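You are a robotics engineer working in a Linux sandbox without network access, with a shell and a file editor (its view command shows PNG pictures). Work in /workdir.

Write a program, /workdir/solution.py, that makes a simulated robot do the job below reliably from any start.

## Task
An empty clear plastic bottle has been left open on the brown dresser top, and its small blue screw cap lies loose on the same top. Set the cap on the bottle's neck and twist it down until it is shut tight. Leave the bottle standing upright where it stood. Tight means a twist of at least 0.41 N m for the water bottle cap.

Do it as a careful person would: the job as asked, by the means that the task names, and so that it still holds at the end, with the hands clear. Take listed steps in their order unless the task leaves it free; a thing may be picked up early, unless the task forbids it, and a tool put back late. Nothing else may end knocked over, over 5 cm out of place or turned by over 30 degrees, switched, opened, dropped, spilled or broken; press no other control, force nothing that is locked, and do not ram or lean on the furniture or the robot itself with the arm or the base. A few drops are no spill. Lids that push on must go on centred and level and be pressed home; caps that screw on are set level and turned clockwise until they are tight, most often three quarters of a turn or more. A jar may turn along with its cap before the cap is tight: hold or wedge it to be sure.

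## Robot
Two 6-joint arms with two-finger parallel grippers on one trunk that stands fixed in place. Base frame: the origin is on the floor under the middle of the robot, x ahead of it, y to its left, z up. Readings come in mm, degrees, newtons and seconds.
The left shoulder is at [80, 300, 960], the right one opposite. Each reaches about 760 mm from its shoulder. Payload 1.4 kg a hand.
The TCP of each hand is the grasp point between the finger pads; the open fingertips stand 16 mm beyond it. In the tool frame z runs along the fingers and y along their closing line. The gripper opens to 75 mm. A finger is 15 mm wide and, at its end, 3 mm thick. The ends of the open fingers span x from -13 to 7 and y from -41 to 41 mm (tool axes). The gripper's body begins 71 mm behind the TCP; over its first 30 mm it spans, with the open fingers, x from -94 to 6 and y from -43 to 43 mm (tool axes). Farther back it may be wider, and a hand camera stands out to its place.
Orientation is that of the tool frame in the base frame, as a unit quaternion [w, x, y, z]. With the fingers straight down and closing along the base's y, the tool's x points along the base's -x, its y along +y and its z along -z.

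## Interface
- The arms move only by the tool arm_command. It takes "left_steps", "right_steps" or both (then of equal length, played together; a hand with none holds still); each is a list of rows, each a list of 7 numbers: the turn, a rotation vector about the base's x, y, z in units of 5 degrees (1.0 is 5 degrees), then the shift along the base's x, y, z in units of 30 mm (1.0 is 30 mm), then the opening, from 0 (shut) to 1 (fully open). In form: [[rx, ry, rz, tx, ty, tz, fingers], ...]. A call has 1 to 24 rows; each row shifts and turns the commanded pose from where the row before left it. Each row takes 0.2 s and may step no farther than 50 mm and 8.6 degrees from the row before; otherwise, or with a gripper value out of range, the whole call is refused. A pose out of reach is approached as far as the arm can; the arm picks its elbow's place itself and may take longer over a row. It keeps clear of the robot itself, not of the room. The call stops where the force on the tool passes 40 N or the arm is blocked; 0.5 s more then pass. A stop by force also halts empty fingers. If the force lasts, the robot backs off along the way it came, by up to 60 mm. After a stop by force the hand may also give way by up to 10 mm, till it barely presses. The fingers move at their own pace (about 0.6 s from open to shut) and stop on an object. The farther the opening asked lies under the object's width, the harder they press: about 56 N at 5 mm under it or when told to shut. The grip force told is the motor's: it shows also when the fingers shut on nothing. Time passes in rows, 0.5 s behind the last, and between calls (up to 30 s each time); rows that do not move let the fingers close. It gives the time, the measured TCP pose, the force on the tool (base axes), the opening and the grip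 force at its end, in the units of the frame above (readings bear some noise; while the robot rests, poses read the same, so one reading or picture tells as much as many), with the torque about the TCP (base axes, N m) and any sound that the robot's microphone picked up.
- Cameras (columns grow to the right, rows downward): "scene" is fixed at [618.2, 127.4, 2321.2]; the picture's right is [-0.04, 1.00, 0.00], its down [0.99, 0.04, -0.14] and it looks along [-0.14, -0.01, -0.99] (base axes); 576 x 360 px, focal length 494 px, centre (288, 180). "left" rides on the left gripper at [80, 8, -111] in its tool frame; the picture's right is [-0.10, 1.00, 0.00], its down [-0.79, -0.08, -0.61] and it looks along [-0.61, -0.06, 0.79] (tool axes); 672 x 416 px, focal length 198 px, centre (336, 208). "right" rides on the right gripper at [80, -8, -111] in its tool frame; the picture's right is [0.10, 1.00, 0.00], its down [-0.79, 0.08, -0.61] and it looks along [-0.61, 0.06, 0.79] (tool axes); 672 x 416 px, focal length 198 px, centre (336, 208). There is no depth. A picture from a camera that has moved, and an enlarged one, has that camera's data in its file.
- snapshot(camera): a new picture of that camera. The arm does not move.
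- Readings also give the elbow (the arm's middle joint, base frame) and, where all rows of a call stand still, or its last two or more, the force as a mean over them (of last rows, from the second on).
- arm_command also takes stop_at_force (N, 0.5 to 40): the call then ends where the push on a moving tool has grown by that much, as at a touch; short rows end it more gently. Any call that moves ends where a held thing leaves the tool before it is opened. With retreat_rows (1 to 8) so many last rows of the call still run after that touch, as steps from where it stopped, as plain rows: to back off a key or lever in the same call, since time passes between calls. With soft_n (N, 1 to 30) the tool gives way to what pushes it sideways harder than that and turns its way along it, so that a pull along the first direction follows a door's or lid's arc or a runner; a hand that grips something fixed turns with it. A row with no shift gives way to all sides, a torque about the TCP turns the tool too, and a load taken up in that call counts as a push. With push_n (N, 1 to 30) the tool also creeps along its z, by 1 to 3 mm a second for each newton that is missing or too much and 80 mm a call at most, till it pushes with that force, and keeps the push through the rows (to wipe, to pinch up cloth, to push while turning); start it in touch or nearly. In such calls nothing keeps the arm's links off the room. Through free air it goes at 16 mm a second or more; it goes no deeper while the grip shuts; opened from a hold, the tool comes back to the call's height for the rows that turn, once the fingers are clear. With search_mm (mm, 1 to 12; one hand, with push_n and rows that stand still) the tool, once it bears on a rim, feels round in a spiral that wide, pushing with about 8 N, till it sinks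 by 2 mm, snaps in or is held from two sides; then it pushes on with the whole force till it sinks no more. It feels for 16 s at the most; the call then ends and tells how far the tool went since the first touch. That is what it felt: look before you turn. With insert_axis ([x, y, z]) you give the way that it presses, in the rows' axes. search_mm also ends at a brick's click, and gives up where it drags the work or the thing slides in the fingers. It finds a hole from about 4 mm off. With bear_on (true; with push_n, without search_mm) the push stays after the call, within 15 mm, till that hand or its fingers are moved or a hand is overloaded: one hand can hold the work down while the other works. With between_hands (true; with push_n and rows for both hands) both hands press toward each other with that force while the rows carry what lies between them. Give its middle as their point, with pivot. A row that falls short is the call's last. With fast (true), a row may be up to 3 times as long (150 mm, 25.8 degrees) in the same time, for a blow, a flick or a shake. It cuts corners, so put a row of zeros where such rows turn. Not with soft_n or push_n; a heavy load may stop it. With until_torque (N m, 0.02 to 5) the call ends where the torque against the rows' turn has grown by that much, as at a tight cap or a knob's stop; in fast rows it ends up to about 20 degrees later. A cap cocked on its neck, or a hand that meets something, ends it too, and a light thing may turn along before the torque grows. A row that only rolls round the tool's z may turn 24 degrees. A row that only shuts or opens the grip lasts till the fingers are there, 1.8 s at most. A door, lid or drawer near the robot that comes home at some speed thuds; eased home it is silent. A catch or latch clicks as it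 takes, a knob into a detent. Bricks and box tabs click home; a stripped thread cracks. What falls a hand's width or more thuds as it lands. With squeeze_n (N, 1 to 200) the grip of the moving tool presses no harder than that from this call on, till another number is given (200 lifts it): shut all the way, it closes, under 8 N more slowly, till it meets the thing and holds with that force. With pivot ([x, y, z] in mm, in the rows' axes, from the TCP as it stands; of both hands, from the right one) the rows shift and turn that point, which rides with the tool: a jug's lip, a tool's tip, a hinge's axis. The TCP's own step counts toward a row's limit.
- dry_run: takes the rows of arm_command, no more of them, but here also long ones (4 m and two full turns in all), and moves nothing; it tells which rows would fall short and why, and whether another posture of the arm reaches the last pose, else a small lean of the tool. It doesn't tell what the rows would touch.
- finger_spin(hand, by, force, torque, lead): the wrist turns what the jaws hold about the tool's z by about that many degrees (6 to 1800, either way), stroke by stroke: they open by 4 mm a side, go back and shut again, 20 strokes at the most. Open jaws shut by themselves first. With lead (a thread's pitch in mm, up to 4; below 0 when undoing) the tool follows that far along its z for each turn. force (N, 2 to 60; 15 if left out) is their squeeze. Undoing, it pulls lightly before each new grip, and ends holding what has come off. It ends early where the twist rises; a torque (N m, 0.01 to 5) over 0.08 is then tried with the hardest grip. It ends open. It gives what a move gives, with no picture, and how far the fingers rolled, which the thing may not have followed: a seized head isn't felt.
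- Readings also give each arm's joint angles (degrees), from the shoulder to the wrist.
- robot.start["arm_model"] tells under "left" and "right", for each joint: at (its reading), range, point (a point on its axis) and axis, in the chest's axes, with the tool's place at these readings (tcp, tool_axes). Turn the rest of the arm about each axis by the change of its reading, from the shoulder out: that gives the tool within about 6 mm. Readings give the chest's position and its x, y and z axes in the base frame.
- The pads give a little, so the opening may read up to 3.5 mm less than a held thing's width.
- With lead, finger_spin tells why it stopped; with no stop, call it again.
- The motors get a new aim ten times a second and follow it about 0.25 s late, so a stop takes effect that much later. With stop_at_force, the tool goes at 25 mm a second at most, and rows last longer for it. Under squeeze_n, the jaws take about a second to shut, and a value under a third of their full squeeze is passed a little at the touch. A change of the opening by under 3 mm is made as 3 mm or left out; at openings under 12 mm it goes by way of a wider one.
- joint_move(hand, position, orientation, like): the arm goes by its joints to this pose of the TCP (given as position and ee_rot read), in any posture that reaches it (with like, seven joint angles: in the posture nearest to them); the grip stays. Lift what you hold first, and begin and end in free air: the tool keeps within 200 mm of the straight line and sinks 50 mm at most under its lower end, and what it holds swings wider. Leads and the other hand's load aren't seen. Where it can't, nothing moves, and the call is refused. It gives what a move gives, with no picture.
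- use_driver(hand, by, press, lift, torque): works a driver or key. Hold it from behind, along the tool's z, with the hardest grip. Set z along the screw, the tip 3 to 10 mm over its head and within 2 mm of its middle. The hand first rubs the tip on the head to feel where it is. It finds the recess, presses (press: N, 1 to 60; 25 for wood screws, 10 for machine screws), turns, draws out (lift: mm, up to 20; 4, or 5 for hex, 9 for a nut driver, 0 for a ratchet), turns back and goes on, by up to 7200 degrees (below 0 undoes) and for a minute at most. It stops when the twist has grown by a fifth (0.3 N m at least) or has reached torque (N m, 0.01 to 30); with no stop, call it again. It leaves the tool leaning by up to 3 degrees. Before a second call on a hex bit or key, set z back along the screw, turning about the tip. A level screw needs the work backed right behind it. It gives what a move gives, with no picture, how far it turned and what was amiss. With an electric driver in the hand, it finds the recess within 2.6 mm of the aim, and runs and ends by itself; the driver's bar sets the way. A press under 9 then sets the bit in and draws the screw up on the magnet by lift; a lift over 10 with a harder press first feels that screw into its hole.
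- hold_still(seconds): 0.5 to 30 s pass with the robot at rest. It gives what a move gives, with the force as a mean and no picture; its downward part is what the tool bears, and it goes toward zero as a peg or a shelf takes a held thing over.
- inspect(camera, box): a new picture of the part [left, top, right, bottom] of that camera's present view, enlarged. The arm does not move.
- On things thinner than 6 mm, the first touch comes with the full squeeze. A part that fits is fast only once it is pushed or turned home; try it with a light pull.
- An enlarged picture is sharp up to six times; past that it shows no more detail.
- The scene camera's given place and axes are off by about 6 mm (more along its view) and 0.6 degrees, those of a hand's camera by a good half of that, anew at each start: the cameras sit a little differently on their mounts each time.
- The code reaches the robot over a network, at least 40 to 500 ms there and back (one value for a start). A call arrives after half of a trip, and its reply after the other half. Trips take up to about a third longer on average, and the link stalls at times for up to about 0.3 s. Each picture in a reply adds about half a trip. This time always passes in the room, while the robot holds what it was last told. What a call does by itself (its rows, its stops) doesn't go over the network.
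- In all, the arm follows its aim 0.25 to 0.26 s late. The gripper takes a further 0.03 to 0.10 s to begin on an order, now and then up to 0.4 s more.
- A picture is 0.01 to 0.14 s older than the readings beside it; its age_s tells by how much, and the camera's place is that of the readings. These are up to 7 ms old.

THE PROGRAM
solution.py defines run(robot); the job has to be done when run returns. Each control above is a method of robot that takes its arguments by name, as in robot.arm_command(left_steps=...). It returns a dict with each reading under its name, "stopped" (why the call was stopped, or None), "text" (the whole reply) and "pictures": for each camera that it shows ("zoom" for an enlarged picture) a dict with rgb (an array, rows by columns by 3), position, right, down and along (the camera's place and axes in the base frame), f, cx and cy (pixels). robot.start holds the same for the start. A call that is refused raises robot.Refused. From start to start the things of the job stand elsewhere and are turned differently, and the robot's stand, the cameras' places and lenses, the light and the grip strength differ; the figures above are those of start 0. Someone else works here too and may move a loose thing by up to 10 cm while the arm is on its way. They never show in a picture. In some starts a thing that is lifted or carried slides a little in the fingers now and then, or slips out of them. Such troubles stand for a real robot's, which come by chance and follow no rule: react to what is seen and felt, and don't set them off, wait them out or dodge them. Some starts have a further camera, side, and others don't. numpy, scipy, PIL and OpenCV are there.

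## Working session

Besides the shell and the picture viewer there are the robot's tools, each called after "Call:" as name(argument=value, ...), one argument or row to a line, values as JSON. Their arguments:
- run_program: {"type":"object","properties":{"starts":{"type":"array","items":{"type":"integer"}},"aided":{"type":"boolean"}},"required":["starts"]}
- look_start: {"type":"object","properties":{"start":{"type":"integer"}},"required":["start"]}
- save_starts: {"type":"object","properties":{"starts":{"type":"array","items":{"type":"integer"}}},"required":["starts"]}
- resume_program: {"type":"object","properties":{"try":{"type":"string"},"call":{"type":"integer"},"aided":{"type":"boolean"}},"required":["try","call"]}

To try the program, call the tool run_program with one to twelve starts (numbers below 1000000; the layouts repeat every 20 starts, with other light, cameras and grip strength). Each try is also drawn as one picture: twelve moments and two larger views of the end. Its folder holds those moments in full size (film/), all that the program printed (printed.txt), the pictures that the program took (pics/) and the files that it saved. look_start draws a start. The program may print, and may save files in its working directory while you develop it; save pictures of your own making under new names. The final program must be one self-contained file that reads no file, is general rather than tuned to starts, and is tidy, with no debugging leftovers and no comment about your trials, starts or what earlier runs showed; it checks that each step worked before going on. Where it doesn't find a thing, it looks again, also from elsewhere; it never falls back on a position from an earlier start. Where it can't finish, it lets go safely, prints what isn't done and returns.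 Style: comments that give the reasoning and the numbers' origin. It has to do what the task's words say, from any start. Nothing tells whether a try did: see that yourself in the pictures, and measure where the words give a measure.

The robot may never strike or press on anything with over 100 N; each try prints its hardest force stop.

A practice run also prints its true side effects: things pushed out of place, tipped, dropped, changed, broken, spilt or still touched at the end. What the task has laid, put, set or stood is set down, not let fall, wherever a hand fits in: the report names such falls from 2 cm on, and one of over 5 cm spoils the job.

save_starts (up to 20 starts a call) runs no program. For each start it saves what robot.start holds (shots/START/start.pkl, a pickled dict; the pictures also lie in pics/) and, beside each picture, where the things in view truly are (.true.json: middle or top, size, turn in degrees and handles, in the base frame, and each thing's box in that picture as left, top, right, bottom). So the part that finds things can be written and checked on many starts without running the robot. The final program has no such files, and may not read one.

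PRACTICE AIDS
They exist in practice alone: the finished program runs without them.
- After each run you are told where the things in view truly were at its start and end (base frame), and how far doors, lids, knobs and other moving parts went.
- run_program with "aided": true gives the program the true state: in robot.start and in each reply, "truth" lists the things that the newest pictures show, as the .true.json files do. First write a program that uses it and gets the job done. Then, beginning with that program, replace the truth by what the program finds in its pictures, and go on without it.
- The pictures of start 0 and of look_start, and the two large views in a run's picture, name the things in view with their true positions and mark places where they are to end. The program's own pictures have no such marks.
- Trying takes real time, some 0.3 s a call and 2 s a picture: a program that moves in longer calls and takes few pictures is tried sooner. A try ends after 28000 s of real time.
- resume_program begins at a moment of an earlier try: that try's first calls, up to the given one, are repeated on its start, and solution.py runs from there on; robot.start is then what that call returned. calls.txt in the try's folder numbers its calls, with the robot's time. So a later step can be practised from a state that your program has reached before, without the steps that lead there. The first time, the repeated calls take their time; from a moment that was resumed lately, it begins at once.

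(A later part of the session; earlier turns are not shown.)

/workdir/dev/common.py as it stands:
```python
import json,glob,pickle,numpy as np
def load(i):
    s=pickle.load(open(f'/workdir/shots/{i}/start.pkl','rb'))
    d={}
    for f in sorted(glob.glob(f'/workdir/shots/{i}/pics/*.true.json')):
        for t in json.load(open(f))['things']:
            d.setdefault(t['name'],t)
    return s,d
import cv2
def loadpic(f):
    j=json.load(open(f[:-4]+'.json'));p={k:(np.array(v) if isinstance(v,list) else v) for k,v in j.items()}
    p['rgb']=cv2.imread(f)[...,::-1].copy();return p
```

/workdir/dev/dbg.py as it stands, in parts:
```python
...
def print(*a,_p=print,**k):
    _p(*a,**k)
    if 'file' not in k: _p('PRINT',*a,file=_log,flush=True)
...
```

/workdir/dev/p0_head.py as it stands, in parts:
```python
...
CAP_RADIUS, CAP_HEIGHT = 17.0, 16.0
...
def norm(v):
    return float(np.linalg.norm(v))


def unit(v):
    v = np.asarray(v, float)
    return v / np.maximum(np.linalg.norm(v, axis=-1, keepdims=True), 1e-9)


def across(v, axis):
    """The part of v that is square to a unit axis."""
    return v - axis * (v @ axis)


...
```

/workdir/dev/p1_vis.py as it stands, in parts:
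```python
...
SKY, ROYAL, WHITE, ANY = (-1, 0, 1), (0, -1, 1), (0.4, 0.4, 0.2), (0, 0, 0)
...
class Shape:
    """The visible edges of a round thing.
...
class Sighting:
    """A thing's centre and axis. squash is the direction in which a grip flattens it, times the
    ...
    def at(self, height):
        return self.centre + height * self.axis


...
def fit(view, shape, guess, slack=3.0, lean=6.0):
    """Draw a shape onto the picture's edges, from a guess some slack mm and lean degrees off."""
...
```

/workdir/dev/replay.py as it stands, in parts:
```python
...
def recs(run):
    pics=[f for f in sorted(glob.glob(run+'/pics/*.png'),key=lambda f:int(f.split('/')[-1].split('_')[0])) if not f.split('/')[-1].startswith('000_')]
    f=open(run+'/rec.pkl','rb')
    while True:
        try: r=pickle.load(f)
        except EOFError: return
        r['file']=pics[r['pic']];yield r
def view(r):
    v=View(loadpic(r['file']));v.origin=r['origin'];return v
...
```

```bash
cd /workdir/dev && cat p2_arm.py p3_task.py && cat dbg.py build.sh replay.py sm.py lg.sh
```

```text
# -------------------------------------------------------------------- arms

class Trouble(Exception):
    """A step has failed."""


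# Where the open fingers' ends show, in the tool frame: 16 mm beyond the TCP as specified, half
# the 75 mm opening plus half a tip to the side, and at the corner that faces the camera.
TIP = np.array([6.5, 39.2, 15.5])

# From the arm model: the wrist's place in the tool frame, and the longest distance asked from
# shoulder to wrist. The straight arm is 516 mm; in the last 15 mm the elbow whips and the force
# that is reckoned from the motors runs wild.
WRIST = np.array([-44.0, 0.0, -240.0])
STRETCH = 497.0


class Arm:
    """One arm and its hand camera. Moves are steps from the measured pose, so whatever lead the
    command needs against sag and friction is carried along from move to move."""

    def __init__(self, robot, name, readings):
        self.robot, self.name, self.readings = robot, name, readings
        self.root = np.array([60.0, 300.0 if name == "left" else -300.0, 960.0])
        self.opening = 1.0
        self.camera_error = np.zeros(3)
        lens = View(robot.start["pictures"][name])
        self.lens_origin = (lens.origin - self.position) @ self.frame
        self.lens_axes, self.lens = lens.axes @ self.frame, lens

    def reading(self, what):
        return np.array(self.readings[f"{self.name}_{what}"], float)

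    @property
    def position(self):
        return self.reading("position")

    @property
    def frame(self):
        return Rotation.from_quat(np.roll(self.reading("ee_rot"), -1)).as_matrix()

    @property
    def width(self):
        return float(self.reading("gripper_width"))

    def outward(self, spot):
        """The level direction from the arm's upright first axis to a spot."""
        return unit(across(spot - self.root, UP))

    def aim(self, spot, tilt, roll=0.0, up=UP):
        """Tool frame in the arm's own plane through a spot: tilt 0 is down, 90 is level.
        The hand is some degrees off its readings, so up may be given as its camera sees it."""
        x, y, _ = self.outward(spot)
        return (turn(swing(UP, up)) @ turn([0, 0, np.degrees(np.arctan2(y, x))]) @ turn([0, -tilt, 0])
                @ np.diag([-1.0, 1, -1]) @ turn([0, 0, roll]))

    def overreach(self, position, frame):
        """By how many mm a pose stretches the arm more than is good for it."""
        wrist = position + frame @ WRIST
        return norm(wrist - self.root - 20.0 * self.outward(wrist)) - STRETCH

    def row(self, by, spin):
        return [*(np.asarray(spin) / 5).tolist(), *(np.asarray(by) / 30).tolist(), self.opening]

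    def step(self, by=(0, 0, 0), spin=(0, 0, 0), pace=25.0, rate=6.0, rest=0, **options):
        """Shift (mm) and turn (degrees), at most pace and rate a row. Returns why it stopped."""
        count = int(max(1, np.ceil(norm(by) / pace), np.ceil(norm(spin) / rate)))
        rows = [self.row(np.divide(by, count), np.divide(spin, count))] * count
        rows += [self.row(np.zeros(3), np.zeros(3))] * rest
        for first in range(0, len(rows), 24):
            reply = self.robot.arm_command(**{f"{self.name}_steps": rows[first:first + 24]}, **options)
            self.readings.update(reply)
            if reply["stopped"]:
                return reply["stopped"]
        return None

    def go(self, position, frame=None, within=15.0, pace=25.0):
        """Move in a straight line, then close what gap the soft joints leave."""
        frame = self.frame if frame is None else frame
        for _ in range(5):
            self.move(position - self.position, turn_of(frame @ self.frame.T), pace)
            if norm(position - self.position) < within and norm(turn_of(frame @ self.frame.T)) < 2 + within / 3:
                break

    def move(self, by, spin=(0, 0, 0), pace=25.0, rate=6.0):
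        """A step that nothing should stop."""
        stopped = self.step(by, spin, pace, rate)
        if stopped:
            raise Trouble(f"the {self.name} arm {stopped}")

    def open(self, opening=1.0):
        self.opening = opening
        self.step(rest=2)

    def close(self, squeeze):
        self.opening = 0.0
        self.step(rest=4, squeeze_n=squeeze)

    def in_hand(self, thing):
        return Sighting((thing.centre - self.position) @ self.frame, thing.axis @ self.frame,
                        thing.squash @ self.frame)

    def in_base(self, thing):
        return Sighting(self.position + self.frame @ thing.centre, self.frame @ thing.axis,
                        self.frame @ thing.squash)

    def look(self, spot=None, radius=0.0):
        """The whole view, or an enlargement (four times at most) of a ball round a spot."""
        shift = self.frame @ self.camera_error
        if spot is None:
            return View(self.robot.snapshot(camera=self.name)["pictures"][self.name], shift)
        lens = self.lens
        lens.origin = self.position + self.frame @ self.lens_origin + shift
        lens.axes = self.lens_axes @ self.frame.T
        pixels = lens.project(spot + radius * np.vstack([lens.axes, -lens.axes]))
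        low, high = pixels.min(0), pixels.max(0)
        size = lens.size * np.clip(((high - low) / lens.size).max(), 0.25, 1.0)
        corner = np.clip((low + high - size) / 2, 0, lens.size - size)
        reply = self.robot.inspect(camera=self.name, box=[*corner.tolist(), *(corner + size).tolist()])
        return View(reply["pictures"]["zoom"], shift)

    def sight(self, shape, guess, within):
        """Look for a thing near where it should be."""
        for radius in (within, 2 * within):
            view = self.look(guess.at(shape.place[:, 1].mean()), 1.3 * shape.radius + 0.6 * radius)
            thing = recognise(view, shape, guess, radius)
            if thing is not None:
                return thing
        return None

    def calibrate(self):
        """Find the camera's seat on its mount from the open fingertips, seen against a light wall."""
        def base(x, y, z):
            return self.position + self.frame @ [x, y, z]

        view = self.look(base(TIP[0], 0, TIP[2] - 6), 10.0)
        tips = [fingertip(view, view.project(base(0, 41 * side, -6)), view.project(base(*TIP * [1, side, 1])))
                for side in (-1, 1)]
        if tips[0] is None or tips[1] is None:
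            return False
        first, second = view.rays(np.array(tips)) @ self.frame
        span = np.array([0, 2 * TIP[1], 0])
        far, near = np.linalg.lstsq(np.stack([second, -first], 1), span, rcond=None)[0]
        middle = (view.origin - self.position) @ self.frame + (far * second + near * first) / 2
        error = TIP * [1, 0, 1] - middle
        # The mount is off by some 4 mm; a far larger error or a skew pair is a false find.
        if norm(error) > 14 or norm(far * second - near * first - span) > 1.5:
            return False
        self.camera_error = self.camera_error + error
        return True


# --------------------------------------------------------------------- job

GRIP_HEIGHT = 125.0
GRIP_DEPTH = 5.0
WORK_SPOT = np.array([380.0, 200.0, 930.0])
LOW_GATE = np.array([385.0, 80.0, 930.0])
HIGH_GATE = np.array([390.0, 40.0, TOP_Z + MOUTH_HEIGHT + 65])
LEFT_PARK = np.array([330.0, 330.0, 1150.0])
CAP_OPENING = 0.8


def attempt(times, action):
    """Run an action till it succeeds."""
    for _ in range(times - 1):
        try:
            return action()
        except Trouble as trouble:
            print(f"Trying again: {trouble}.")
    return action()


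class Job:
    def __init__(self, robot):
        readings = dict(robot.start)
        self.left, self.right = Arm(robot, "left", readings), Arm(robot, "right", readings)
        self.bottle = self.bottle_home = self.bottle_frame = self.first_hold = None
        self.cap = self.cap_home = self.cap_frame = None
        self.ring = None
        self.cap_on_neck = False

    # ---- finding things

    def prepare(self):
        for arm in (self.left, self.right):
            y = arm.root[1]
            spot = np.array([370.0, y, 1030.0])
            arm.go(spot, arm.aim(spot, 5), within=40)
            for height, tilt in ((1180.0, 66), (1220.0, 72), (1150.0, 78)):
                arm.go(np.array([370.0, 0.85 * y, height]), arm.aim(np.array([600, 0.4 * y, 0]), tilt), within=40)
                if arm.calibrate():
                    break
        self.park_left()

    def park_left(self):
        self.left.go(LEFT_PARK, self.left.aim(LEFT_PARK, 50), within=40)

    def scan(self, arm, shape, height):
        view = arm.look()

        def on_top(thing):
            return thing.centre[0] > 400 and abs(thing.centre[2] - height) < 15 + 0.2 * norm(thing.centre - view.origin)

        tried = []
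        guesses = [patch for patch in blue_patches(view, shape, UP) if on_top(patch)]
        for rough in sightings(view, shape, guesses, lambda thing: on_top(thing) and stands_out(view, shape, thing)):
            if len(tried) < 6 and all(norm(rough.centre - other) > 20 for other in tried):
                tried.append(rough.centre)
                thing = arm.sight(shape, rough, 40)
                if thing is not None and thing.quality > 0.75 and on_top(thing):
                    return thing
        return None

    def search(self, arm, shape, height, outlooks):
        for spot, target, tilt in outlooks:
            arm.go(np.array(spot, float), arm.aim(np.array([*target, 0.0]), tilt), within=40)
            thing = self.scan(arm, shape, height)
            if thing is not None:
                return thing
        return None

    # ---- the bottle

    def bottle_grip(self, bottle):
        arm = self.right
        for tilt, depth in ((84, GRIP_DEPTH), (88, GRIP_DEPTH), (92, GRIP_DEPTH), (96, GRIP_DEPTH), (97, -3)):
            frame = arm.aim(bottle.centre, tilt, up=bottle.axis)
            ahead = unit(across(frame[:, 2], bottle.axis))
            spot = bottle.at(GRIP_HEIGHT) + depth * ahead
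            if arm.overreach(spot, frame) < 0:
                break
        return spot, frame, ahead

    def back_off_bottle(self):
        arm = self.right
        ahead = unit(across(arm.frame[:, 2], UP))
        if arm.position[0] > 430:
            arm.go(arm.position - 50 * ahead + 10 * UP, within=12, pace=10)
            arm.go(arm.position - 50 * ahead + 30 * UP, within=30)

    def reach_bottle(self):
        arm = self.right
        bottle = self.search(arm, BOTTLE, TOP_Z, [
            ((390, -170, 1170), (620, -20), 55), ((380, -60, 1190), (620, 80), 52),
            ((380, -280, 1200), (620, -200), 50)])
        if bottle is None:
            raise Trouble("the bottle was not found")
        for back, lift, within in ((125, 35, 15), (75, 10, 5), (35, 3, 3.5), (0, 0, 3.5)):
            for _ in range(4):
                spot, frame, ahead = self.bottle_grip(bottle)
                if back < 100 and arm.overreach(spot, frame) > 8:
                    raise Trouble("the bottle stands out of reach")
                arm.go(spot - back * ahead + lift * bottle.axis, frame, within, 25 if back > 100 else 10)
                seen = arm.sight(BOTTLE, bottle, 50 if back > 100 else 20)
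                if seen is None:
                    raise Trouble("the bottle was lost from view")
                bottle, moved = seen, norm(seen.at(GRIP_HEIGHT) - bottle.at(GRIP_HEIGHT))
                if back < 100 and moved > 20:
                    raise Trouble("the bottle has moved")
                if moved < within + 1:
                    break
        return bottle

    def take_bottle(self):
        arm = self.right
        if self.bottle is None:
            if arm.opening < 1:
                arm.open()
            self.back_off_bottle()
            bottle = self.reach_bottle()
            self.bottle_home, self.bottle_frame = bottle, arm.frame
            self.bottle = self.first_hold = arm.in_hand(bottle)
            arm.close(30)
            self.bottle.squash = np.array([0, max(1 - (arm.width + 3) / (2 * BOTTLE_RADIUS), 0.01), 0])
        self.check_bottle()
        lifted = self.bottle_home.at(55) - 15 * arm.outward(self.bottle_home.centre)
        arm.go(lifted - arm.frame @ self.bottle.centre, within=14, pace=10)
        self.check_bottle()

    def check_bottle(self):
        arm = self.right
        if not 30 < arm.width < 64:
            self.bottle = None
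            raise Trouble("the bottle is not in the hand")
        bottle = arm.sight(BOTTLE, arm.in_base(self.bottle), 25)
        if bottle is not None:
            self.bottle = arm.in_hand(bottle)
        return arm.in_base(self.bottle)

    def carry_bottle(self, mouth, within):
        arm = self.right
        frame = arm.aim(mouth, 88)
        frame = turn(swing(frame @ self.bottle.axis, UP)) @ frame
        arm.go(mouth - frame @ self.bottle.at(MOUTH_HEIGHT), frame, within)

    def present_bottle(self):
        self.take_bottle()
        self.carry_bottle(HIGH_GATE, 30)
        self.carry_bottle(LOW_GATE, 30)
        self.check_bottle()
        self.carry_bottle(WORK_SPOT, 8)

    def straighten_bottle(self):
        arm = self.right
        for _ in range(3):
            self.check_bottle()
            angle = swing(self.first_hold.axis, self.bottle.axis)[1]
            if abs(angle) < 2:
                break
            arm.move(np.zeros(3), angle * arm.frame[:, 1], rate=2.0)

    def return_bottle(self):
        arm, home = self.right, self.bottle_home
        if self.bottle is None:
            return
        bottle = self.check_bottle()
        if bottle.centre[2] < TOP_Z - 60:
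            self.carry_bottle(LOW_GATE, 30)
            self.carry_bottle(HIGH_GATE, 15)
        for lift, within in ((50, 10), (18, 5), (6, 4)):
            self.check_bottle()
            frame = turn(swing(self.bottle_frame @ self.bottle.axis, home.axis)) @ self.bottle_frame
            spot = home.at(lift) - frame @ self.bottle.centre
            spot = spot - max(arm.overreach(spot, frame) - 4, 0) * arm.outward(spot)
            arm.go(spot, frame, within, 20 if lift > 20 else 6)
        pushed = 0.0
        for _ in range(12):
            before = arm.position
            arm.step(-3 * home.axis, pace=2)
            sunk = (before - arm.position) @ home.axis
            height = (arm.in_base(self.bottle).centre - home.centre) @ home.axis
            pushed = pushed + 3 - sunk if sunk < 1.5 else 0.0
            if pushed > 7 and height < 5:
                break
        bottle = self.check_bottle()
        arm.open()
        self.bottle = None
        bottle = Sighting(bottle.centre, bottle.axis)
        bottle = arm.sight(BOTTLE, bottle, 25) or bottle
        ahead = unit(across(arm.frame[:, 2], home.axis))
        arm.go(bottle.at(GRIP_HEIGHT + 10) - 30 * ahead, within=8, pace=8)
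        arm.go(bottle.at(GRIP_HEIGHT + 35) - 120 * ahead, within=20, pace=15)
        bottle = arm.sight(BOTTLE, bottle, 30)
        if bottle is None or bottle.axis @ home.axis < 0.98:
            raise Trouble("the bottle is not seen standing")
< truncated lines 347-380 >
...               if back < 50 and moved > 20:
                    raise Trouble("the cap has moved")
                if moved < within:
                    break
        self.cap_home, self.cap_frame = cap, arm.frame
        self.cap = arm.in_hand(cap)
        arm.close(30)
        self.check_cap()
        arm.go(arm.position + [-15, 0, 45], within=14, pace=10)
        self.check_cap()

    def holds_cap(self):
        if self.cap is not None and not 27 < self.left.width < 38:
            self.cap = None
        return self.cap is not None

    def check_cap(self):
        arm = self.left
        cap = arm.sight(CAP_HELD, arm.in_base(self.cap), 8) if self.holds_cap() else None
        if cap is None:
            raise Trouble("the cap is not in the hand")
        self.cap = arm.in_hand(cap)

    def gauge(self, within=12.0):
        arm = self.left
        for radius in (within, within + 25):
            if not self.holds_cap():
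                raise Trouble("the cap has left the hand")
            guess = arm.in_base(self.cap)
            view = arm.look((guess.centre + self.ring.centre) / 2, norm(guess.centre - self.ring.centre) / 2 + 8 + radius)
            cap = recognise(view, CAP_HELD, guess, radius / 2)
            ring = cap and recognise(view, RING, self.ring, radius,
                                     lambda ring: (cap.centre - ring.centre) @ cap.axis > CAP_HEIGHT / 2 + 3)
            if ring is not None:
                self.cap, self.ring = arm.in_hand(cap), ring
                offset = cap.at(-CAP_HEIGHT / 2) - ring.at(MOUTH_HEIGHT - RING_HEIGHT)
                return offset @ ring.axis, across(offset, ring.axis)
        raise Trouble("the cap and the neck are not both in view")

    def nudge(self, sideways, rise, lean, pace=3.0):
        arm, up = self.left, self.ring.axis
        cap = arm.in_base(self.cap)
        ahead = unit(across(arm.frame[:, 2], up))
        spin = swing(cap.axis, unit(up + np.tan(np.radians(lean)) * ahead))
        lever = arm.position - cap.at(-CAP_HEIGHT / 2)
        arm.move(sideways + rise * up + turn(spin) @ lever - lever, spin, pace, 3.0)
        return self.gauge()

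    def set_cap(self):
        arm = self.left
        if not self.holds_cap():
            self.take_cap()
        elif arm.position[0] < 450:
            arm.go(arm.position + 30 * UP, within=12, pace=6)
        bottle = self.check_bottle()
        self.ring = Sighting(bottle.at(RING_HEIGHT), bottle.axis)
        over = bottle.at(MOUTH_HEIGHT + 60)
        frame = arm.aim(over, 45)
        frame = turn(swing(frame @ self.cap.axis, bottle.axis)) @ frame
        arm.go(over - frame @ self.cap.centre, frame, 12)
        height, offset = self.gauge(60)
        ahead = unit(across(arm.frame[:, 2], self.ring.axis))
        for goal, within in ((22, 5.0), (9, 1.3)):
            for _ in range(8):
                height, offset = self.nudge(3.5 * ahead - offset, goal - height, 11, 8 if goal > 10 else 3)
                if norm(3.5 * ahead - offset) < within and abs(goal - height) < 4:
                    break
        for _ in range(5):
            before = height
            height, offset = self.nudge(0.6 * (3 * ahead - offset), -np.clip(height + 2.5, 3, 6), 11)
            if height < 0.5 or before - height < 0.5 and height < 2:
                break
        pulled = 0.0
        while offset @ ahead > 0.3 and height > -4 and pulled < 30:
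            height, offset = self.nudge(-4 * ahead - 0.6 * across(offset, ahead), -1.0, 11)
            pulled += 4
        for lean in (7, 4, 2, 0, 0, 0):
            if offset @ ahead < -4:
                break
            hooked = height < -4
            sideways = 0.3 * pulled * ahead if hooked else -1.5 * ahead - 0.6 * across(offset, ahead)
            pulled -= sideways @ ahead
            height, offset = self.nudge(sideways, -3.5 if height > -8.5 else 0.0, lean, 2.0)
            if height < -7.5 and norm(swing(arm.in_base(self.cap).axis, self.ring.axis)) < 3:
                break
        if height > -6.5 or norm(offset) > 3:
            arm.move(0.6 * pulled * ahead + 12 * self.ring.axis, pace=4)
            raise Trouble("the cap did not go onto the neck")
        cap = arm.in_base(self.cap)
        self.cap_on_neck = True
        arm.open(CAP_OPENING)
        self.cap = None
        return cap

    def see_cap(self, cap, within=20.0):
        cap = self.left.sight(CAP_ABOVE, cap, within)
        if cap is None:
            raise Trouble("the cap was lost from view")
        return cap

    def centre_on_cap(self, cap, height, within):
        arm = self.left
        for _ in range(7):
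            error = cap.at(height) - arm.position
            spin = turn_of(arm.aim(cap.centre, 0, -80, cap.axis) @ arm.frame.T)
            if norm(error) < within and norm(spin) < 4:
                break
            arm.move(error, spin, 8.0, 8.0)
            cap = self.see_cap(cap)
        return cap

    def twist_on_cap(self, axis):
        return self.left.reading("moment") @ axis, -self.right.reading("moment") @ axis

    def prove_tight(self, held):
        arm = self.left
        tight = False
        for _ in range(8):
            axis = arm.in_base(held).axis
            arm.step(spin=-3 * axis, rate=1.5, rest=2)
            given, borne = self.twist_on_cap(axis)
            if given > 0.85 or given > 0.6 and borne > 0.5:
                tight = True
                break
        arm.step(spin=7 * axis, rate=4.0)
        return tight

    def tighten(self, cap):
        arm = self.left
        arm.go(arm.position + 40 * cap.axis, within=12, pace=12)
        arm.go(cap.at(45), arm.aim(cap.centre, 0, -80, cap.axis), 10)
        cap = self.see_cap(cap, 35)
        for _ in range(6):
            cap = self.centre_on_cap(cap, 22, 5)
            cap = self.centre_on_cap(cap, 10, 2)
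            held = arm.in_hand(cap)
            arm.close(40)
            tight = False
            for _ in range(4):
                axis = arm.in_base(held).axis
                stopped = arm.step(-0.8 * axis, -40 * axis, rate=8.0, until_torque=0.45)
                if stopped or self.twist_on_cap(axis)[0] > 0.45:
                    tight = self.prove_tight(held)
                    break
            if tight:
                self.straighten_bottle()
            cap = arm.in_base(held)
            arm.open(CAP_OPENING)
            cap = self.see_cap(cap)
            if tight:
                return cap
            arm.move(14 * cap.axis, pace=8)
            roll = turn_of(arm.aim(cap.centre, 0, 0, cap.axis) @ arm.frame.T) @ cap.axis
            arm.move(np.zeros(3), (roll + 80) * cap.axis, rate=8.0)
            cap = self.see_cap(cap)
        raise Trouble("the cap did not come tight")

    def inspect_cap(self, cap):
        arm = self.left
        arm.go(arm.position + 45 * cap.axis, within=12, pace=12)
        arm.go(cap.at(25) - 35 * arm.outward(cap.centre), arm.aim(cap.centre, 50, up=cap.axis), 12)
        cap = arm.sight(CAP_FREE, cap, 25)
        if cap is not None:
            return ring_gap(arm.look(cap.at(-6), 25), cap)

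    def clear_left(self):
        arm = self.left
        if not self.cap_on_neck and self.holds_cap():
            if arm.position[0] < 450:
                arm.go(arm.position + 60 * UP, pace=10)
            for lift, within in ((50, 12), (10, 4), (-1, 3)):
                frame = turn(swing(self.cap_frame @ self.cap.axis, self.cap_home.axis)) @ self.cap_frame
                arm.go(self.cap_home.at(lift) - frame @ self.cap.centre, frame, within, 20 if lift > 20 else 6)
        if arm.opening < CAP_OPENING:
            arm.open(CAP_OPENING)
        if arm.position[2] < 1060:
            arm.go(arm.position + 60 * UP, within=25, pace=15)
        self.park_left()

    def close_bottle(self):
        self.prepare()
        attempt(4, self.present_bottle)
        self.inspect_cap(self.tighten(attempt(7, self.set_cap)))


def run(robot):
    job = Job(robot)
    undone = []
    for stage, action in (("closing the bottle", job.close_bottle), ("clearing the left hand", job.clear_left),
                          ("putting the bottle back", job.return_bottle)):
        try:
            action()
        except (Trouble, robot.Refused) as trouble:
            undone.append(f"{stage} ({trouble})")
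    print("Not done: " + "; ".join(undone) if undone else "Done: the cap is tight and the bottle stands where it stood.")


# ---- dev logging
import sys as _sys,pickle as _pickle
_rf=open('rec.pkl','wb')
np.set_printoptions(precision=1,suppress=True,linewidth=200)
_log=open('log.txt','w');_st={'n':0,'t':0}
def L(*a):
    print(*a,file=_log,flush=True)
def _who():
    f=_sys._getframe(2);names=[]
    while f:
        if isinstance(f.f_locals.get('self'),Job) and not f.f_code.co_name.startswith(('_','<')): names.append(f.f_code.co_name)
        f=f.f_back
    return '/'.join(names[::-1][1:])
def _T(r):
    t=r.get('truth')
    if not t: return ''
    return ' '.join(f"{x['name'][6:]}:{x['centre']} y{x['yaw']:.0f} t{x.get('tilt')}" for x in t if x['name'].startswith('water'))
class _R:
    def __init__(s,r): s.r=r;s.start=r.start;s.Refused=r.Refused
    def __getattr__(s,k):
        fn=getattr(s.r,k)
        def call(**kw):
            r=fn(**kw);_st['n']+=1
            if k=='arm_command':
                h='left' if 'left_steps' in kw else 'right';S=np.array(kw[h+'_steps']);p=np.array(r[h+'_position']);R=Rotation.from_quat(np.roll(r[h+'_ee_rot'],-1)).as_matrix()
                p0,R0=_st.get(h,(p,R));_st[h]=(p,R);o='right' if h=='left' else 'left'
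                L(f"#{_st['n']} t{r['t']:.0f} {_who()} {h[0]} cmd",S[:,3:6].sum(0)*30,S[:,:3].sum(0)*5,'got',p-p0,turn_of(R@R0.T),'p',p.round(),f"w{r[h+'_gripper_width']} F",np.array(r[h+'_contact_force']).round(),f"el{r[h+'_joint angles'][3]:.0f} Mz {r[h+'_moment'][2]} {r[o+'_moment'][2]}",r['stopped'] or '',*[f'{a}={b}' for a,b in r.items() if 'sound' in a or 'hear' in a])
                if r['stopped']: L('    TEXT',r['text'][:300].replace('\n',' | '))
            elif k in('inspect','snapshot'):
                _st['pic']=_st.get('pic',-1)+1
                t=_T(r)
                if t: L(f"#{_st['n']}   truth",t)
            return r
        return call
_rec=recognise
def recognise(view,shape,guess,within,*a):
    s=_rec(view,shape,guess,within,*a);name=[k for k,v in globals().items() if v is shape][0]
    L(f"#{_st['n']}   {name}",*(('NONE guess',guess.centre) if s is None else (s.centre,'d',s.centre-guess.centre,'ax',s.axis[:2]*57.3,f'q{s.quality:.2f}')))
    _pickle.dump(dict(call=_st['n'],pic=_st['pic'],origin=view.origin,shape=name,guess=(guess.centre,guess.axis,guess.squash),within=within,got=None if s is None else (s.centre,s.axis,s.squash,s.quality),who=_who()),_rf);_rf.flush()
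    return s
def _wrap(cls,name,show):
    fn=getattr(cls,name)
    def w(self,*a,**k):
        r=fn(self,*a,**k);show(self,r);return r
    setattr(cls,name,w)
_wrap(Arm,'calibrate',lambda s,r:L('   CAL',s.name,r,s.camera_error))
_wrap(Job,'gauge',lambda s,r:L(f'      GAUGE h {r[0]:.1f} off',np.array([r[1]@s.left.outward(s.ring.centre),r[1]@np.cross(UP,s.left.outward(s.ring.centre))]),'tilt',(s.left.in_base(s.cap).axis-s.ring.axis)[:2]*57.3))
_wrap(Job,'check_cap',lambda s,r:L('      INHAND cap',s.cap.centre,s.cap.axis*57.3))
_wrap(Job,'check_bottle',lambda s,r:L('      INHAND bottle',s.bottle.at(GRIP_HEIGHT),s.bottle.axis*57.3,'sq%.3f'%norm(s.bottle.squash)))
_wrap(Job,'inspect_cap',lambda s,r:L('      GAP',r))
def print(*a,_p=print,**k):
    _p(*a,**k)
    if 'file' not in k: _p('PRINT',*a,file=_log,flush=True)
_run=run
def run(robot):
    _run(_R(robot))
cd /workdir/dev
if [ "$1" = final ]; then cat p0_head.py p1_vis.py p2_arm.py p3_task.py > ../solution.py; else cat p0_head.py p1_vis.py p2_arm.py p3_task.py dbg.py $1 > ../solution.py; fi
python3 -m py_compile ../solution.py && rm -rf ../__pycache__
exec(open('/workdir/dev/p0_head.py').read()+open('/workdir/dev/p1_vis.py').read())
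import pickle,glob,sys
from common import loadpic
np.set_printoptions(precision=2,suppress=True,linewidth=170)
def recs(run):
    pics=[f for f in sorted(glob.glob(run+'/pics/*.png'),key=lambda f:int(f.split('/')[-1].split('_')[0])) if not f.split('/')[-1].startswith('000_')]
    f=open(run+'/rec.pkl','rb')
    while True:
        try: r=pickle.load(f)
        except EOFError: return
        r['file']=pics[r['pic']];yield r
def view(r):
    v=View(loadpic(r['file']));v.origin=r['origin'];return v
def draw(im,v,shape,s,col=(255,255,0)):
    px,n=shape.outline(v,s)
    for p,q in zip(px,n):
        cv2.line(im,tuple(int(round((a-.5)*16)) for a in p),tuple(int(round((a-.5)*16)) for a in p+q*4),col,1,cv2.LINE_AA,4)
if __name__=='__main__':
    # replay.py run:call ... -> overlay of guess (red) and fit (yellow)
    ims=[]
    for a in sys.argv[1:]:
        run,call=a.split(':');im=None
        for r in recs('/workdir/runs/'+run):
            if r['call']==int(call):
                v=view(r);sh=globals()[r['shape']];g=Sighting(*r['guess']);s=recognise(v,sh,g,r['within']);f=fit(v,sh,g)
                im=v.rgb.astype(np.uint8) if im is None else im
                print(a,r['shape'],'direct q%.2f'%f.quality,f.centre-g.centre,stands_out(v,sh,f),'rec',None if s is None else (s.centre-g.centre,s.quality))
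                draw(im,v,sh,g,(255,0,0));draw(im,v,sh,s or f)
        cv2.putText(im,a,(4,14),0,.5,(255,255,0),1);ims.append(im[...,::-1])
    n=min(len(ims),3)
    while len(ims)%n: ims.append(ims[0]*0)
    m=np.vstack([np.hstack(ims[i:i+n]) for i in range(0,len(ims),n)])
    cv2.imwrite('/workdir/dev/m.png',m if n<3 else cv2.resize(m,None,fx=.75,fy=.75,interpolation=cv2.INTER_AREA))
# one-screen summary of runs: sm.py 021
import sys,glob,re,numpy as np
for d in sorted(sum((glob.glob(f'/workdir/runs/{a}*') for a in sys.argv[1:]),[])):
    T=open(d+'/log.txt').read().split('\n')
    g=[re.sub(r' +',' ',l.split('GAUGE h ')[1].split(' tilt')[0].replace('off ','').replace('[ ','[')) for l in T if 'GAUGE' in l]
    mz=[l.split('Mz ')[1].split()[:2] for l in T if 'prove_tight' in l]
    mz=max(mz,key=lambda m:float(m[0])) if mz else None
    tw=sum(-float(re.findall(r'\[([^\]]*)\]',l)[3].split()[2]) for l in T if ' tighten l ' in l and re.search(r'-(39|40|38)\.\d?\s*\] got',l))
    q={}
    for l in T:
        m=re.search(r'   ([A-Z_]+) .* q(\d\.\d\d)$',l)
        if m: q.setdefault(m[1],[]).append(float(m[2]))
    el=[int(m[1]) for l in T for m in [re.search(r' el(\d+) ',l)] if m]
    print(d.split('/')[-1],'gauges',len(g),g[-1:] ,'turn %.0f'%tw,'Mz',mz,*[l.strip()[:8] for l in T if 'GAP' in l],'minel',min(el),'NONE',sum('NONE' in l for l in T),'minq',{k[-4:]:min(v) for k,v in q.items()},'cal',sum('CAL' in l for l in T),*[l[6:90] for l in T if l.startswith('PRINT') and 'Done' not in l])
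# lg.sh run pattern-from [n]
sed -n "/$2/,\$p" /workdir/runs/$1/log.txt | grep -v 'truth' | sed 's/  */ /g; s/\[ /[/g; s/\. /  /g; s/\.\]/]/g; s/  */ /g' | head -${3:-400}
```

```bash
cd /workdir/dev && sed -n '/# ---- the cap/,/def holds_cap/p' p3_task.py; python3 replay.py 021_start14:49 021_start14:53 021_start14:61; sh lg.sh 021_start14 '#44 ' 50 | cut -c1-190
```

```text
    # ---- the cap

    def cap_grip(self, cap):
        arm = self.left
        for tilt in range(36, 53, 2):
            frame = arm.aim(cap.centre, tilt, up=cap.axis)
            spot = cap.at(10.5) - 4.0 * unit(across(frame[:, 2], cap.axis))
            if arm.overreach(spot, frame) < -5:
                break
        return spot, frame

    def take_cap(self):
        arm = self.left
        if arm.opening != CAP_OPENING:
            arm.open(CAP_OPENING)
        if arm.position[2] < 1040:
            arm.go(arm.position + [-15, 0, 70], within=30)
        cap = self.search(arm, CAP_FREE, TOP_Z + CAP_HEIGHT / 2, [
            ((420, 240, 1120), (620, 200), 42), ((420, 120, 1150), (620, 20), 45),
            ((400, 330, 1180), (620, 330), 45)])
        if cap is None:
            raise Trouble("the cap was not found")
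        for back, lift, within in ((70, 15, 15), (25, 5, 4), (0, 0, 2.5)):
            for _ in range(4):
                spot, frame = self.cap_grip(cap)
                if back < 50 and arm.overreach(spot, frame) > 8:
                    raise Trouble("the cap lies out of reach")
                arm.go(spot - back * frame[:, 2] + lift * cap.axis, frame, within, 25 if back > 50 else 8)
                seen = arm.sight(CAP_FREE, cap, 50 if back > 50 else 20)
                if seen is None:
                    raise Trouble("the cap was lost from view")
                cap, moved = seen, norm(seen.centre - cap.centre)
                if back < 50 and moved > 20:
                    raise Trouble("the cap has moved")
                if moved < within:
                    break
        self.cap_home, self.cap_frame = cap, arm.frame
        self.cap = arm.in_hand(cap)
        arm.close(30)
        self.check_cap()
        arm.go(arm.position + [-15, 0, 45], within=14, pace=10)
        self.check_cap()

    def holds_cap(self):
021_start14:49 CAP_HELD direct q1.00 [-0.48 -0.29  0.22] True rec (array([-0.48, -0.29,  0.22]), np.float64(1.0))
021_start14:53 CAP_HELD direct q0.78 [-2.07  0.81  0.44] True rec (array([15.23, -5.22, -5.85]), np.float64(0.9342105263157895))
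021_start14:53 RING direct q1.00 [  7.63  -2.68 -10.32] True rec (array([  7.82,  -2.75, -10.52]), np.float64(1.0))
021_start14:61 CAP_HELD direct q0.76 [-0.33  0.12  0.7 ] True rec (array([-0.32,  0.09,  0.7 ]), np.float64(0.7631578947368421))
021_start14:61 RING direct q1.00 [-0.31  0.11  0.25] False rec (array([-0.31,  0.12,  0.25]), np.float64(1.0))
#44 t62 set_cap/take_cap l cmd [-2.6 -0.4 0.8] [0 0.1 -0.1] got [-1 0.7 -0.5] [-0.1 -0.4 -0 ] p [669 224 939] w60.0 F [-7 0 -2] el55 Mz 0.04 -0.05 
#45 CAP_FREE [671.2 221.9 930.6] d [-0.3 0.3 1.2] ax [0.4 1.3] q0.96
#46 t66 set_cap/take_cap l cmd [0 0 0] [0 0 0] got [-2.2 0.1 0.3] [0.2 0.5 0.1] p [667 224 939] w32.5 F [2 -1 -0] el54 Mz -0.01 0.02 
#47 CAP_HELD [672.4 222.7 930 ] d [3.5 0.7 -0.9] ax [0 1.2] q0.97
 INHAND cap [2.6 0 10.2] [-41 -0 -40]
#48 t68 set_cap/take_cap l cmd [-15 0 45] [0 0 0] got [-18.4 0.9 33 ] [0.2 1.6 -0.1] p [649 224 972] w32.5 F [-0 -0 -3] el52 Mz -0.01 -0.04 
#49 CAP_HELD [653.3 223.4 963 ] d [-0.5 -0.3 0.2] ax [1.5 1.1] q1.00
 INHAND cap [2.7 -0.4 9.7] [-40.9 0.1 -40.1]
#50 BOTTLE [382.3 203.4 712.7] d [0.3 -0.1 0.3] ax [-0.6 -0.8] q0.87
 INHAND bottle [1.3 0.5 -7.3] [-57.3 0.6 1.4] sq0.090
#51 t72 set_cap l cmd [-274 -23.4 32.5] [1.8 -2.1 -10.3] got [-271.9 -22.4 45.8] [1.4 -3.5 -10.4] p [377 202 1018] w32.5 F [5 -1 3] el122 Mz 0.06 -0.03 
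#52 t73 set_cap l cmd [-2.1 -1 -13.3] [0.5 1.3 0.1] got [-4.1 -0.1 -10.6] [0.7 1.3 -0.2] p [373 202 1007] w32.5 F [1 2 2] el124 Mz -0.08 0.0 
#53 CAP_HELD [392.6 195.1 992.5] d [15.2 -5.2 -5.8] ax [3.3 -2.6] q0.93
#53 RING [388 197.8 907.1] d [7.8 -2.7 -10.5] ax [1.7 -0.7] q1.00
 GAUGE h 59.5 off [2.1 -0.7] tilt [1.6 -1.8]
#54 t75 set_cap/nudge l cmd [4.1 0.1 -34.6] [1.4 8.9 0.3] got [3.1 0.1 -39.1] [1.4 9 0.3] p [376 202 968] w32.5 F [-3 -0 -1] el122 Mz 0.03 -0.01 
#55 CAP_HELD [395.6 195.2 949.8] d [2.3 -0.5 -0.5] ax [12.1 -3.5] q0.76
#55 RING [387.4 200.3 907.8] d [-0.6 2.6 0.6] ax [2.5 0.5] q1.00
 GAUGE h 16.4 off [6.2 -3.3] tilt [9.6 -4 ]
#56 t77 set_cap/nudge l cmd [-1 4.4 5.8] [-0.9 0.8 0.2] got [0.2 3.5 5 ] [-0.4 0.7 0.6] p [376 206 973] w32.5 F [-0 -1 0] el120 Mz 0.07 0.0 
#57 CAP_HELD [395.5 197.7 954.4] d [-0.1 -1 -0.2] ax [12.9 -2.5] q0.78
#57 RING [387 199.9 907.8] d [-0.4 -0.5 0 ] ax [2.7 0.3] q1.00
 GAUGE h 21.1 off [5.1 -0.5] tilt [10.2 -2.8]
#58 t79 set_cap/nudge l cmd [-1.9 0.8 -11.9] [0.3 0.2 -0.1] got [-1.3 0.8 -6.4] [-0.2 0.4 0 ] p [375 206 967] w32.5 F [1 -0 1] el122 Mz 0.03 -0.02 
#59 CAP_HELD [394.1 198.9 947.9] d [0 0.4 -0.1] ax [13.3 -2.6] q0.83
#59 RING [387.2 200.2 907.8] d [0.2 0.4 -0 ] ax [2.4 0.6] q1.00
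 GAUGE h 14.5 off [3.9 -0.2] tilt [10.9 -3.2]
#60 t81 set_cap/nudge l cmd [-0.8 0.3 -5.6] [0 -0.5 -0 ] got [-0.4 0 -6.7] [-0 -0.3 -0.1] p [374 206 960] w32.5 F [0 0 2] el123 Mz -0.02 -0.02 
#61 CAP_HELD [393.4 198.9 941.9] d [-0.3 0.1 0.7] ax [13.1 -2.5] q0.76
#61 RING [386.9 200.3 908 ] d [-0.3 0.1 0.2] ax [2.5 0.7] q1.00
 GAUGE h 8.3 off [3.8 -0.3] tilt [10.5 -3.2]
#62 t83 set_cap/nudge l cmd [-0.7 0.3 -6 ] [-0 -0.1 0 ] got [-1.1 0 -7.1] [-0.1 -0.1 0.1] p [373 206 953] w32.5 F [2 -1 3] el125 Mz 0.01 -0.03 
#63 CAP_HELD [393 199 934.6] d [0.6 0 -0.3] ax [13 -2.7] q0.80
#63 RING [387 200.4 907.9] d [0.1 0 -0.1] ax [2.4 0.7] q1.00
 GAUGE h 1.0 off [3.6 -0.2] tilt [10.5 -3.5]
#64 t85 set_cap/nudge l cmd [-0.5 0.3 -3.6] [-0.3 -0.1 0.1] got [-1.3 0.8 -5.6] [0 0 0] p [372 207 947] w32.5 F [1 -2 1] el126 Mz 0.01 0.0 
#65 CAP_HELD [391.2 199.6 928.6] d [-0.5 -0.1 -0.4] ax [13 -2.5] q0.79
#65 RING [386.8 200.8 907.8] d [-0.2 0.4 -0.1] ax [2.3 1.1] q1.00
 GAUGE h -4.9 off [2.3 -0.4] tilt [10.7 -3.5]
#66 t87 set_cap/nudge l cmd [-2 0.6 -5 ] [-1.6 -4.1 0.2] got [-1.8 0.1 -4.7] [-1.6 -3.9 -0.2] p [370 207 942] w32.5 F [3 -2 2] el132 Mz 0.08 0.0 
#67 CAP_HELD [391.3 199.4 925.6] d [0.6 0.3 0.1] ax [9 -1.2] q0.79
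#67 RING [387.4 201.2 907.1] d [0.5 0.4 -0.7] ax [2 1.5] q1.00
 GAUGE h -7.4 off [2.7 -1.1] tilt [6.9 -2.7]
#68 t89 set_cap/nudge l cmd [-1.5 0.5 -4.8] [-1.5 -3.2 0.2] got [0.8 0.2 -2.3] [-1.6 -3.6 0.3] p [371 208 940] w32.5 F [2 -1 2] el137 Mz 0.02 -0.02 
#69 CAP_HELD [392.5 199.1 925.2] d [-0.6 -0.2 0.3] ax [5.4 0.5] q0.78
#69 RING [387 201 906.2] d [-0.4 -0.1 -0.9] ax [1.9 1.9] q1.00
 GAUGE h -6.9 off [4.9 -1 ] tilt [3.5 -1.4]
#70 t91 set_cap/nudge l cmd [-0.7 0.2 -4.2] [-0.8 -1.6 0.1] got [0.7 0.5 -2.3] [-1.1 -2.5 0.2] p [372 208 938] w32.5 F [3 -2 3] el140 Mz -0.03 -0.02 
#71 CAP_HELD [394.4 199.6 923.7] d [0.5 0.2 -0.2] ax [2.9 1.4] q0.80
#71 RING [387.2 201.4 904.5] d [0.2 0.4 -1.7] ax [2 2.3] q1.00
```

View /workdir/dev/m.png

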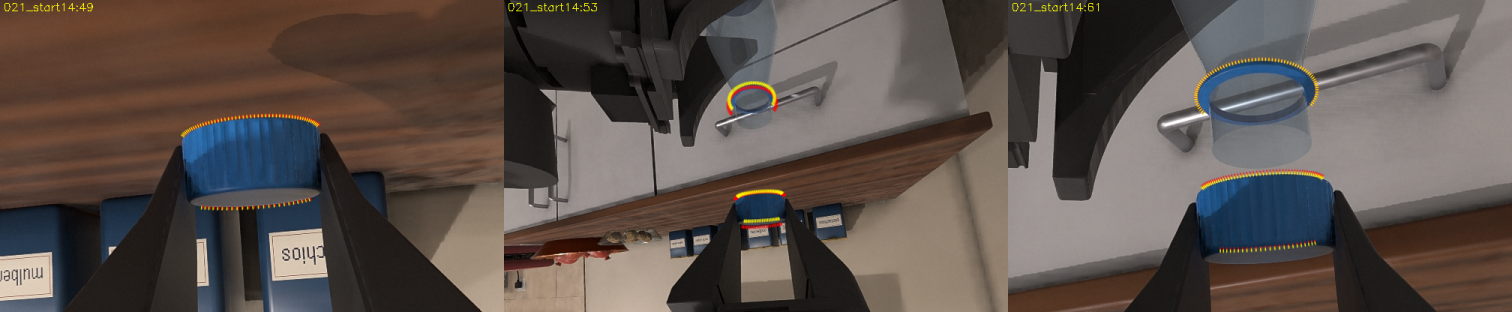

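```bash
cd /workdir/dev && cat > v8.py <<'E'
from replay import *
r,h=CAP_RADIUS,8
def mk(*e): return Shape(r,0.0,0,(0.6,0.8,1.0,1.2,1.4),list(e))
rim=(SKY,r,0.4,(-0.9,0.4-h),(0.9,0.4-h),52);far=(ANY,r,1.0,(1.35,h-1),(2.65,h-1),24)
low=[(SKY,r,0,(1,0.7-h),(1,3-h),10),(SKY,r,0,(-1,3-h),(-1,0.7-h),10)]
al=[(SKY,r,0,(1,0.7-h),(1,h-2),14),(SKY,r,0,(-1,h-2),(-1,0.7-h),14)]
V={'old':mk(rim,far),'low':mk(rim,far,*low),'lownofar':mk(rim,*low),'all':mk(rim,far,*al)}
for run in sorted(glob.glob('/workdir/runs/019*')+glob.glob('/workdir/runs/02[01]*')):
    R=list(recs(run));out={k:[] for k in V}
    C=[x for x in R if x['shape']=='CAP_HELD' and x['got']]
    rings={x['call']:x for x in R if x['shape']=='RING' and x['got']}
    C=[x for x in C if x['call'] in rings][:22]
    if not C: continue
    print(run[14:],len(C))
    for k,sh in V.items():
        rows=[]
        for x in C[1:]:
            v=view(x);g=Sighting(*x['got'][:3]);ray=unit(g.centre-v.origin)
            c=[fit(v,sh,Sighting(g.centre+d*ray,g.axis)) for d in (0,-16)]
            s=fit(v,sh,max(c,key=lambda s:s.quality),slack=1.5)
            ring=Sighting(*rings[x['call']]['got'][:3]);off=s.at(-8)-ring.at(18)
            rows.append((norm(s.centre-v.origin),np.degrees(np.arcsin(s.axis@ray)),s.quality,off@ring.axis,across(off,ring.axis)@unit(across(ray,ring.axis)),abs(c[0].quality-c[1].quality) if norm(c[0].centre-c[1].centre)>2 else 1))
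        a=np.array(rows);print(f'  {k:9s} dist {a[:,0].mean():.1f}±{a[:,0].std():.2f} pitch {a[:,1].mean():.1f}±{a[:,1].std():.2f} q {a[:,2].mean():.2f} min {a[:,2].min():.2f} margin {a[:,5].min():.2f} last h {a[-1,3]:.1f} off {a[-1,4]:.1f}')
E
python3 v8.py
```

```text
021_start10 13
  old       dist 138.4±0.06 pitch -15.1±0.38 q 1.00 min 0.97 margin 1.00 last h -10.4 off 1.1
  low       dist 137.2±0.13 pitch -14.6±0.38 q 0.98 min 0.94 margin 1.00 last h -10.0 off -0.1
  lownofar  dist 136.4±0.21 pitch -16.0±0.42 q 1.00 min 0.99 margin 1.00 last h -9.3 off -0.6
  all       dist 137.8±0.10 pitch -14.8±0.34 q 0.90 min 0.88 margin 1.00 last h -10.1 off 0.2
021_start11 14
  old       dist 145.3±0.23 pitch -20.0±0.88 q 0.99 min 0.87 margin 1.00 last h -11.6 off 1.7
  low       dist 144.3±0.21 pitch -19.5±0.91 q 0.97 min 0.81 margin 1.00 last h -11.3 off 0.9
  lownofar  dist 143.5±0.20 pitch -20.9±0.88 q 0.99 min 0.97 margin 1.00 last h -10.7 off 0.4
  all       dist 145.3±0.10 pitch -19.9±0.89 q 0.80 min 0.70 margin 1.00 last h -11.6 off 1.7
021_start13 11
  old       dist 145.1±0.21 pitch -11.9±0.35 q 0.99 min 0.95 margin 1.00 last h -10.2 off 1.1
  low       dist 143.6±0.20 pitch -11.3±0.39 q 0.92 min 0.88 margin 1.00 last h -9.9 off 0.2
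  lownofar  dist 142.5±0.23 pitch -12.8±0.36 q 0.97 min 0.93 margin 0.01 last h -9.2 off -1.0
  all       dist 144.6±0.32 pitch -11.7±0.37 q 0.82 min 0.80 margin 1.00 last h -10.1 off 1.0
021_start14 22
  old       dist 166.6±3.82 pitch -7.6±0.92 q 0.81 min 0.76 margin 0.05 last h -4.0 off 0.6
  low       dist 152.6±0.97 pitch -4.2±1.58 q 0.35 min 0.28 margin 0.18 last h 1.1 off -13.9
  lownofar  dist 146.9±0.19 pitch -12.3±0.11 q 0.99 min 0.97 margin 1.00 last h 5.0 off -17.8
  all       dist 152.0±3.48 pitch -4.0±1.88 q 0.41 min 0.32 margin 0.17 last h 2.3 off -17.8
021_start19 11
  old       dist 152.4±0.16 pitch -21.6±0.08 q 0.98 min 0.92 margin 1.00 last h -10.0 off 1.3
  low       dist 151.6±0.31 pitch -21.2±0.12 q 0.90 min 0.81 margin 1.00 last h -9.6 off 0.3
  lownofar  dist 149.9±0.84 pitch -22.9±0.57 q 0.94 min 0.92 margin 1.00 last h -8.3 off -1.0
  all       dist 152.4±0.22 pitch -21.6±0.13 q 0.81 min 0.78 margin 1.00 last h -9.9 off 1.1
```

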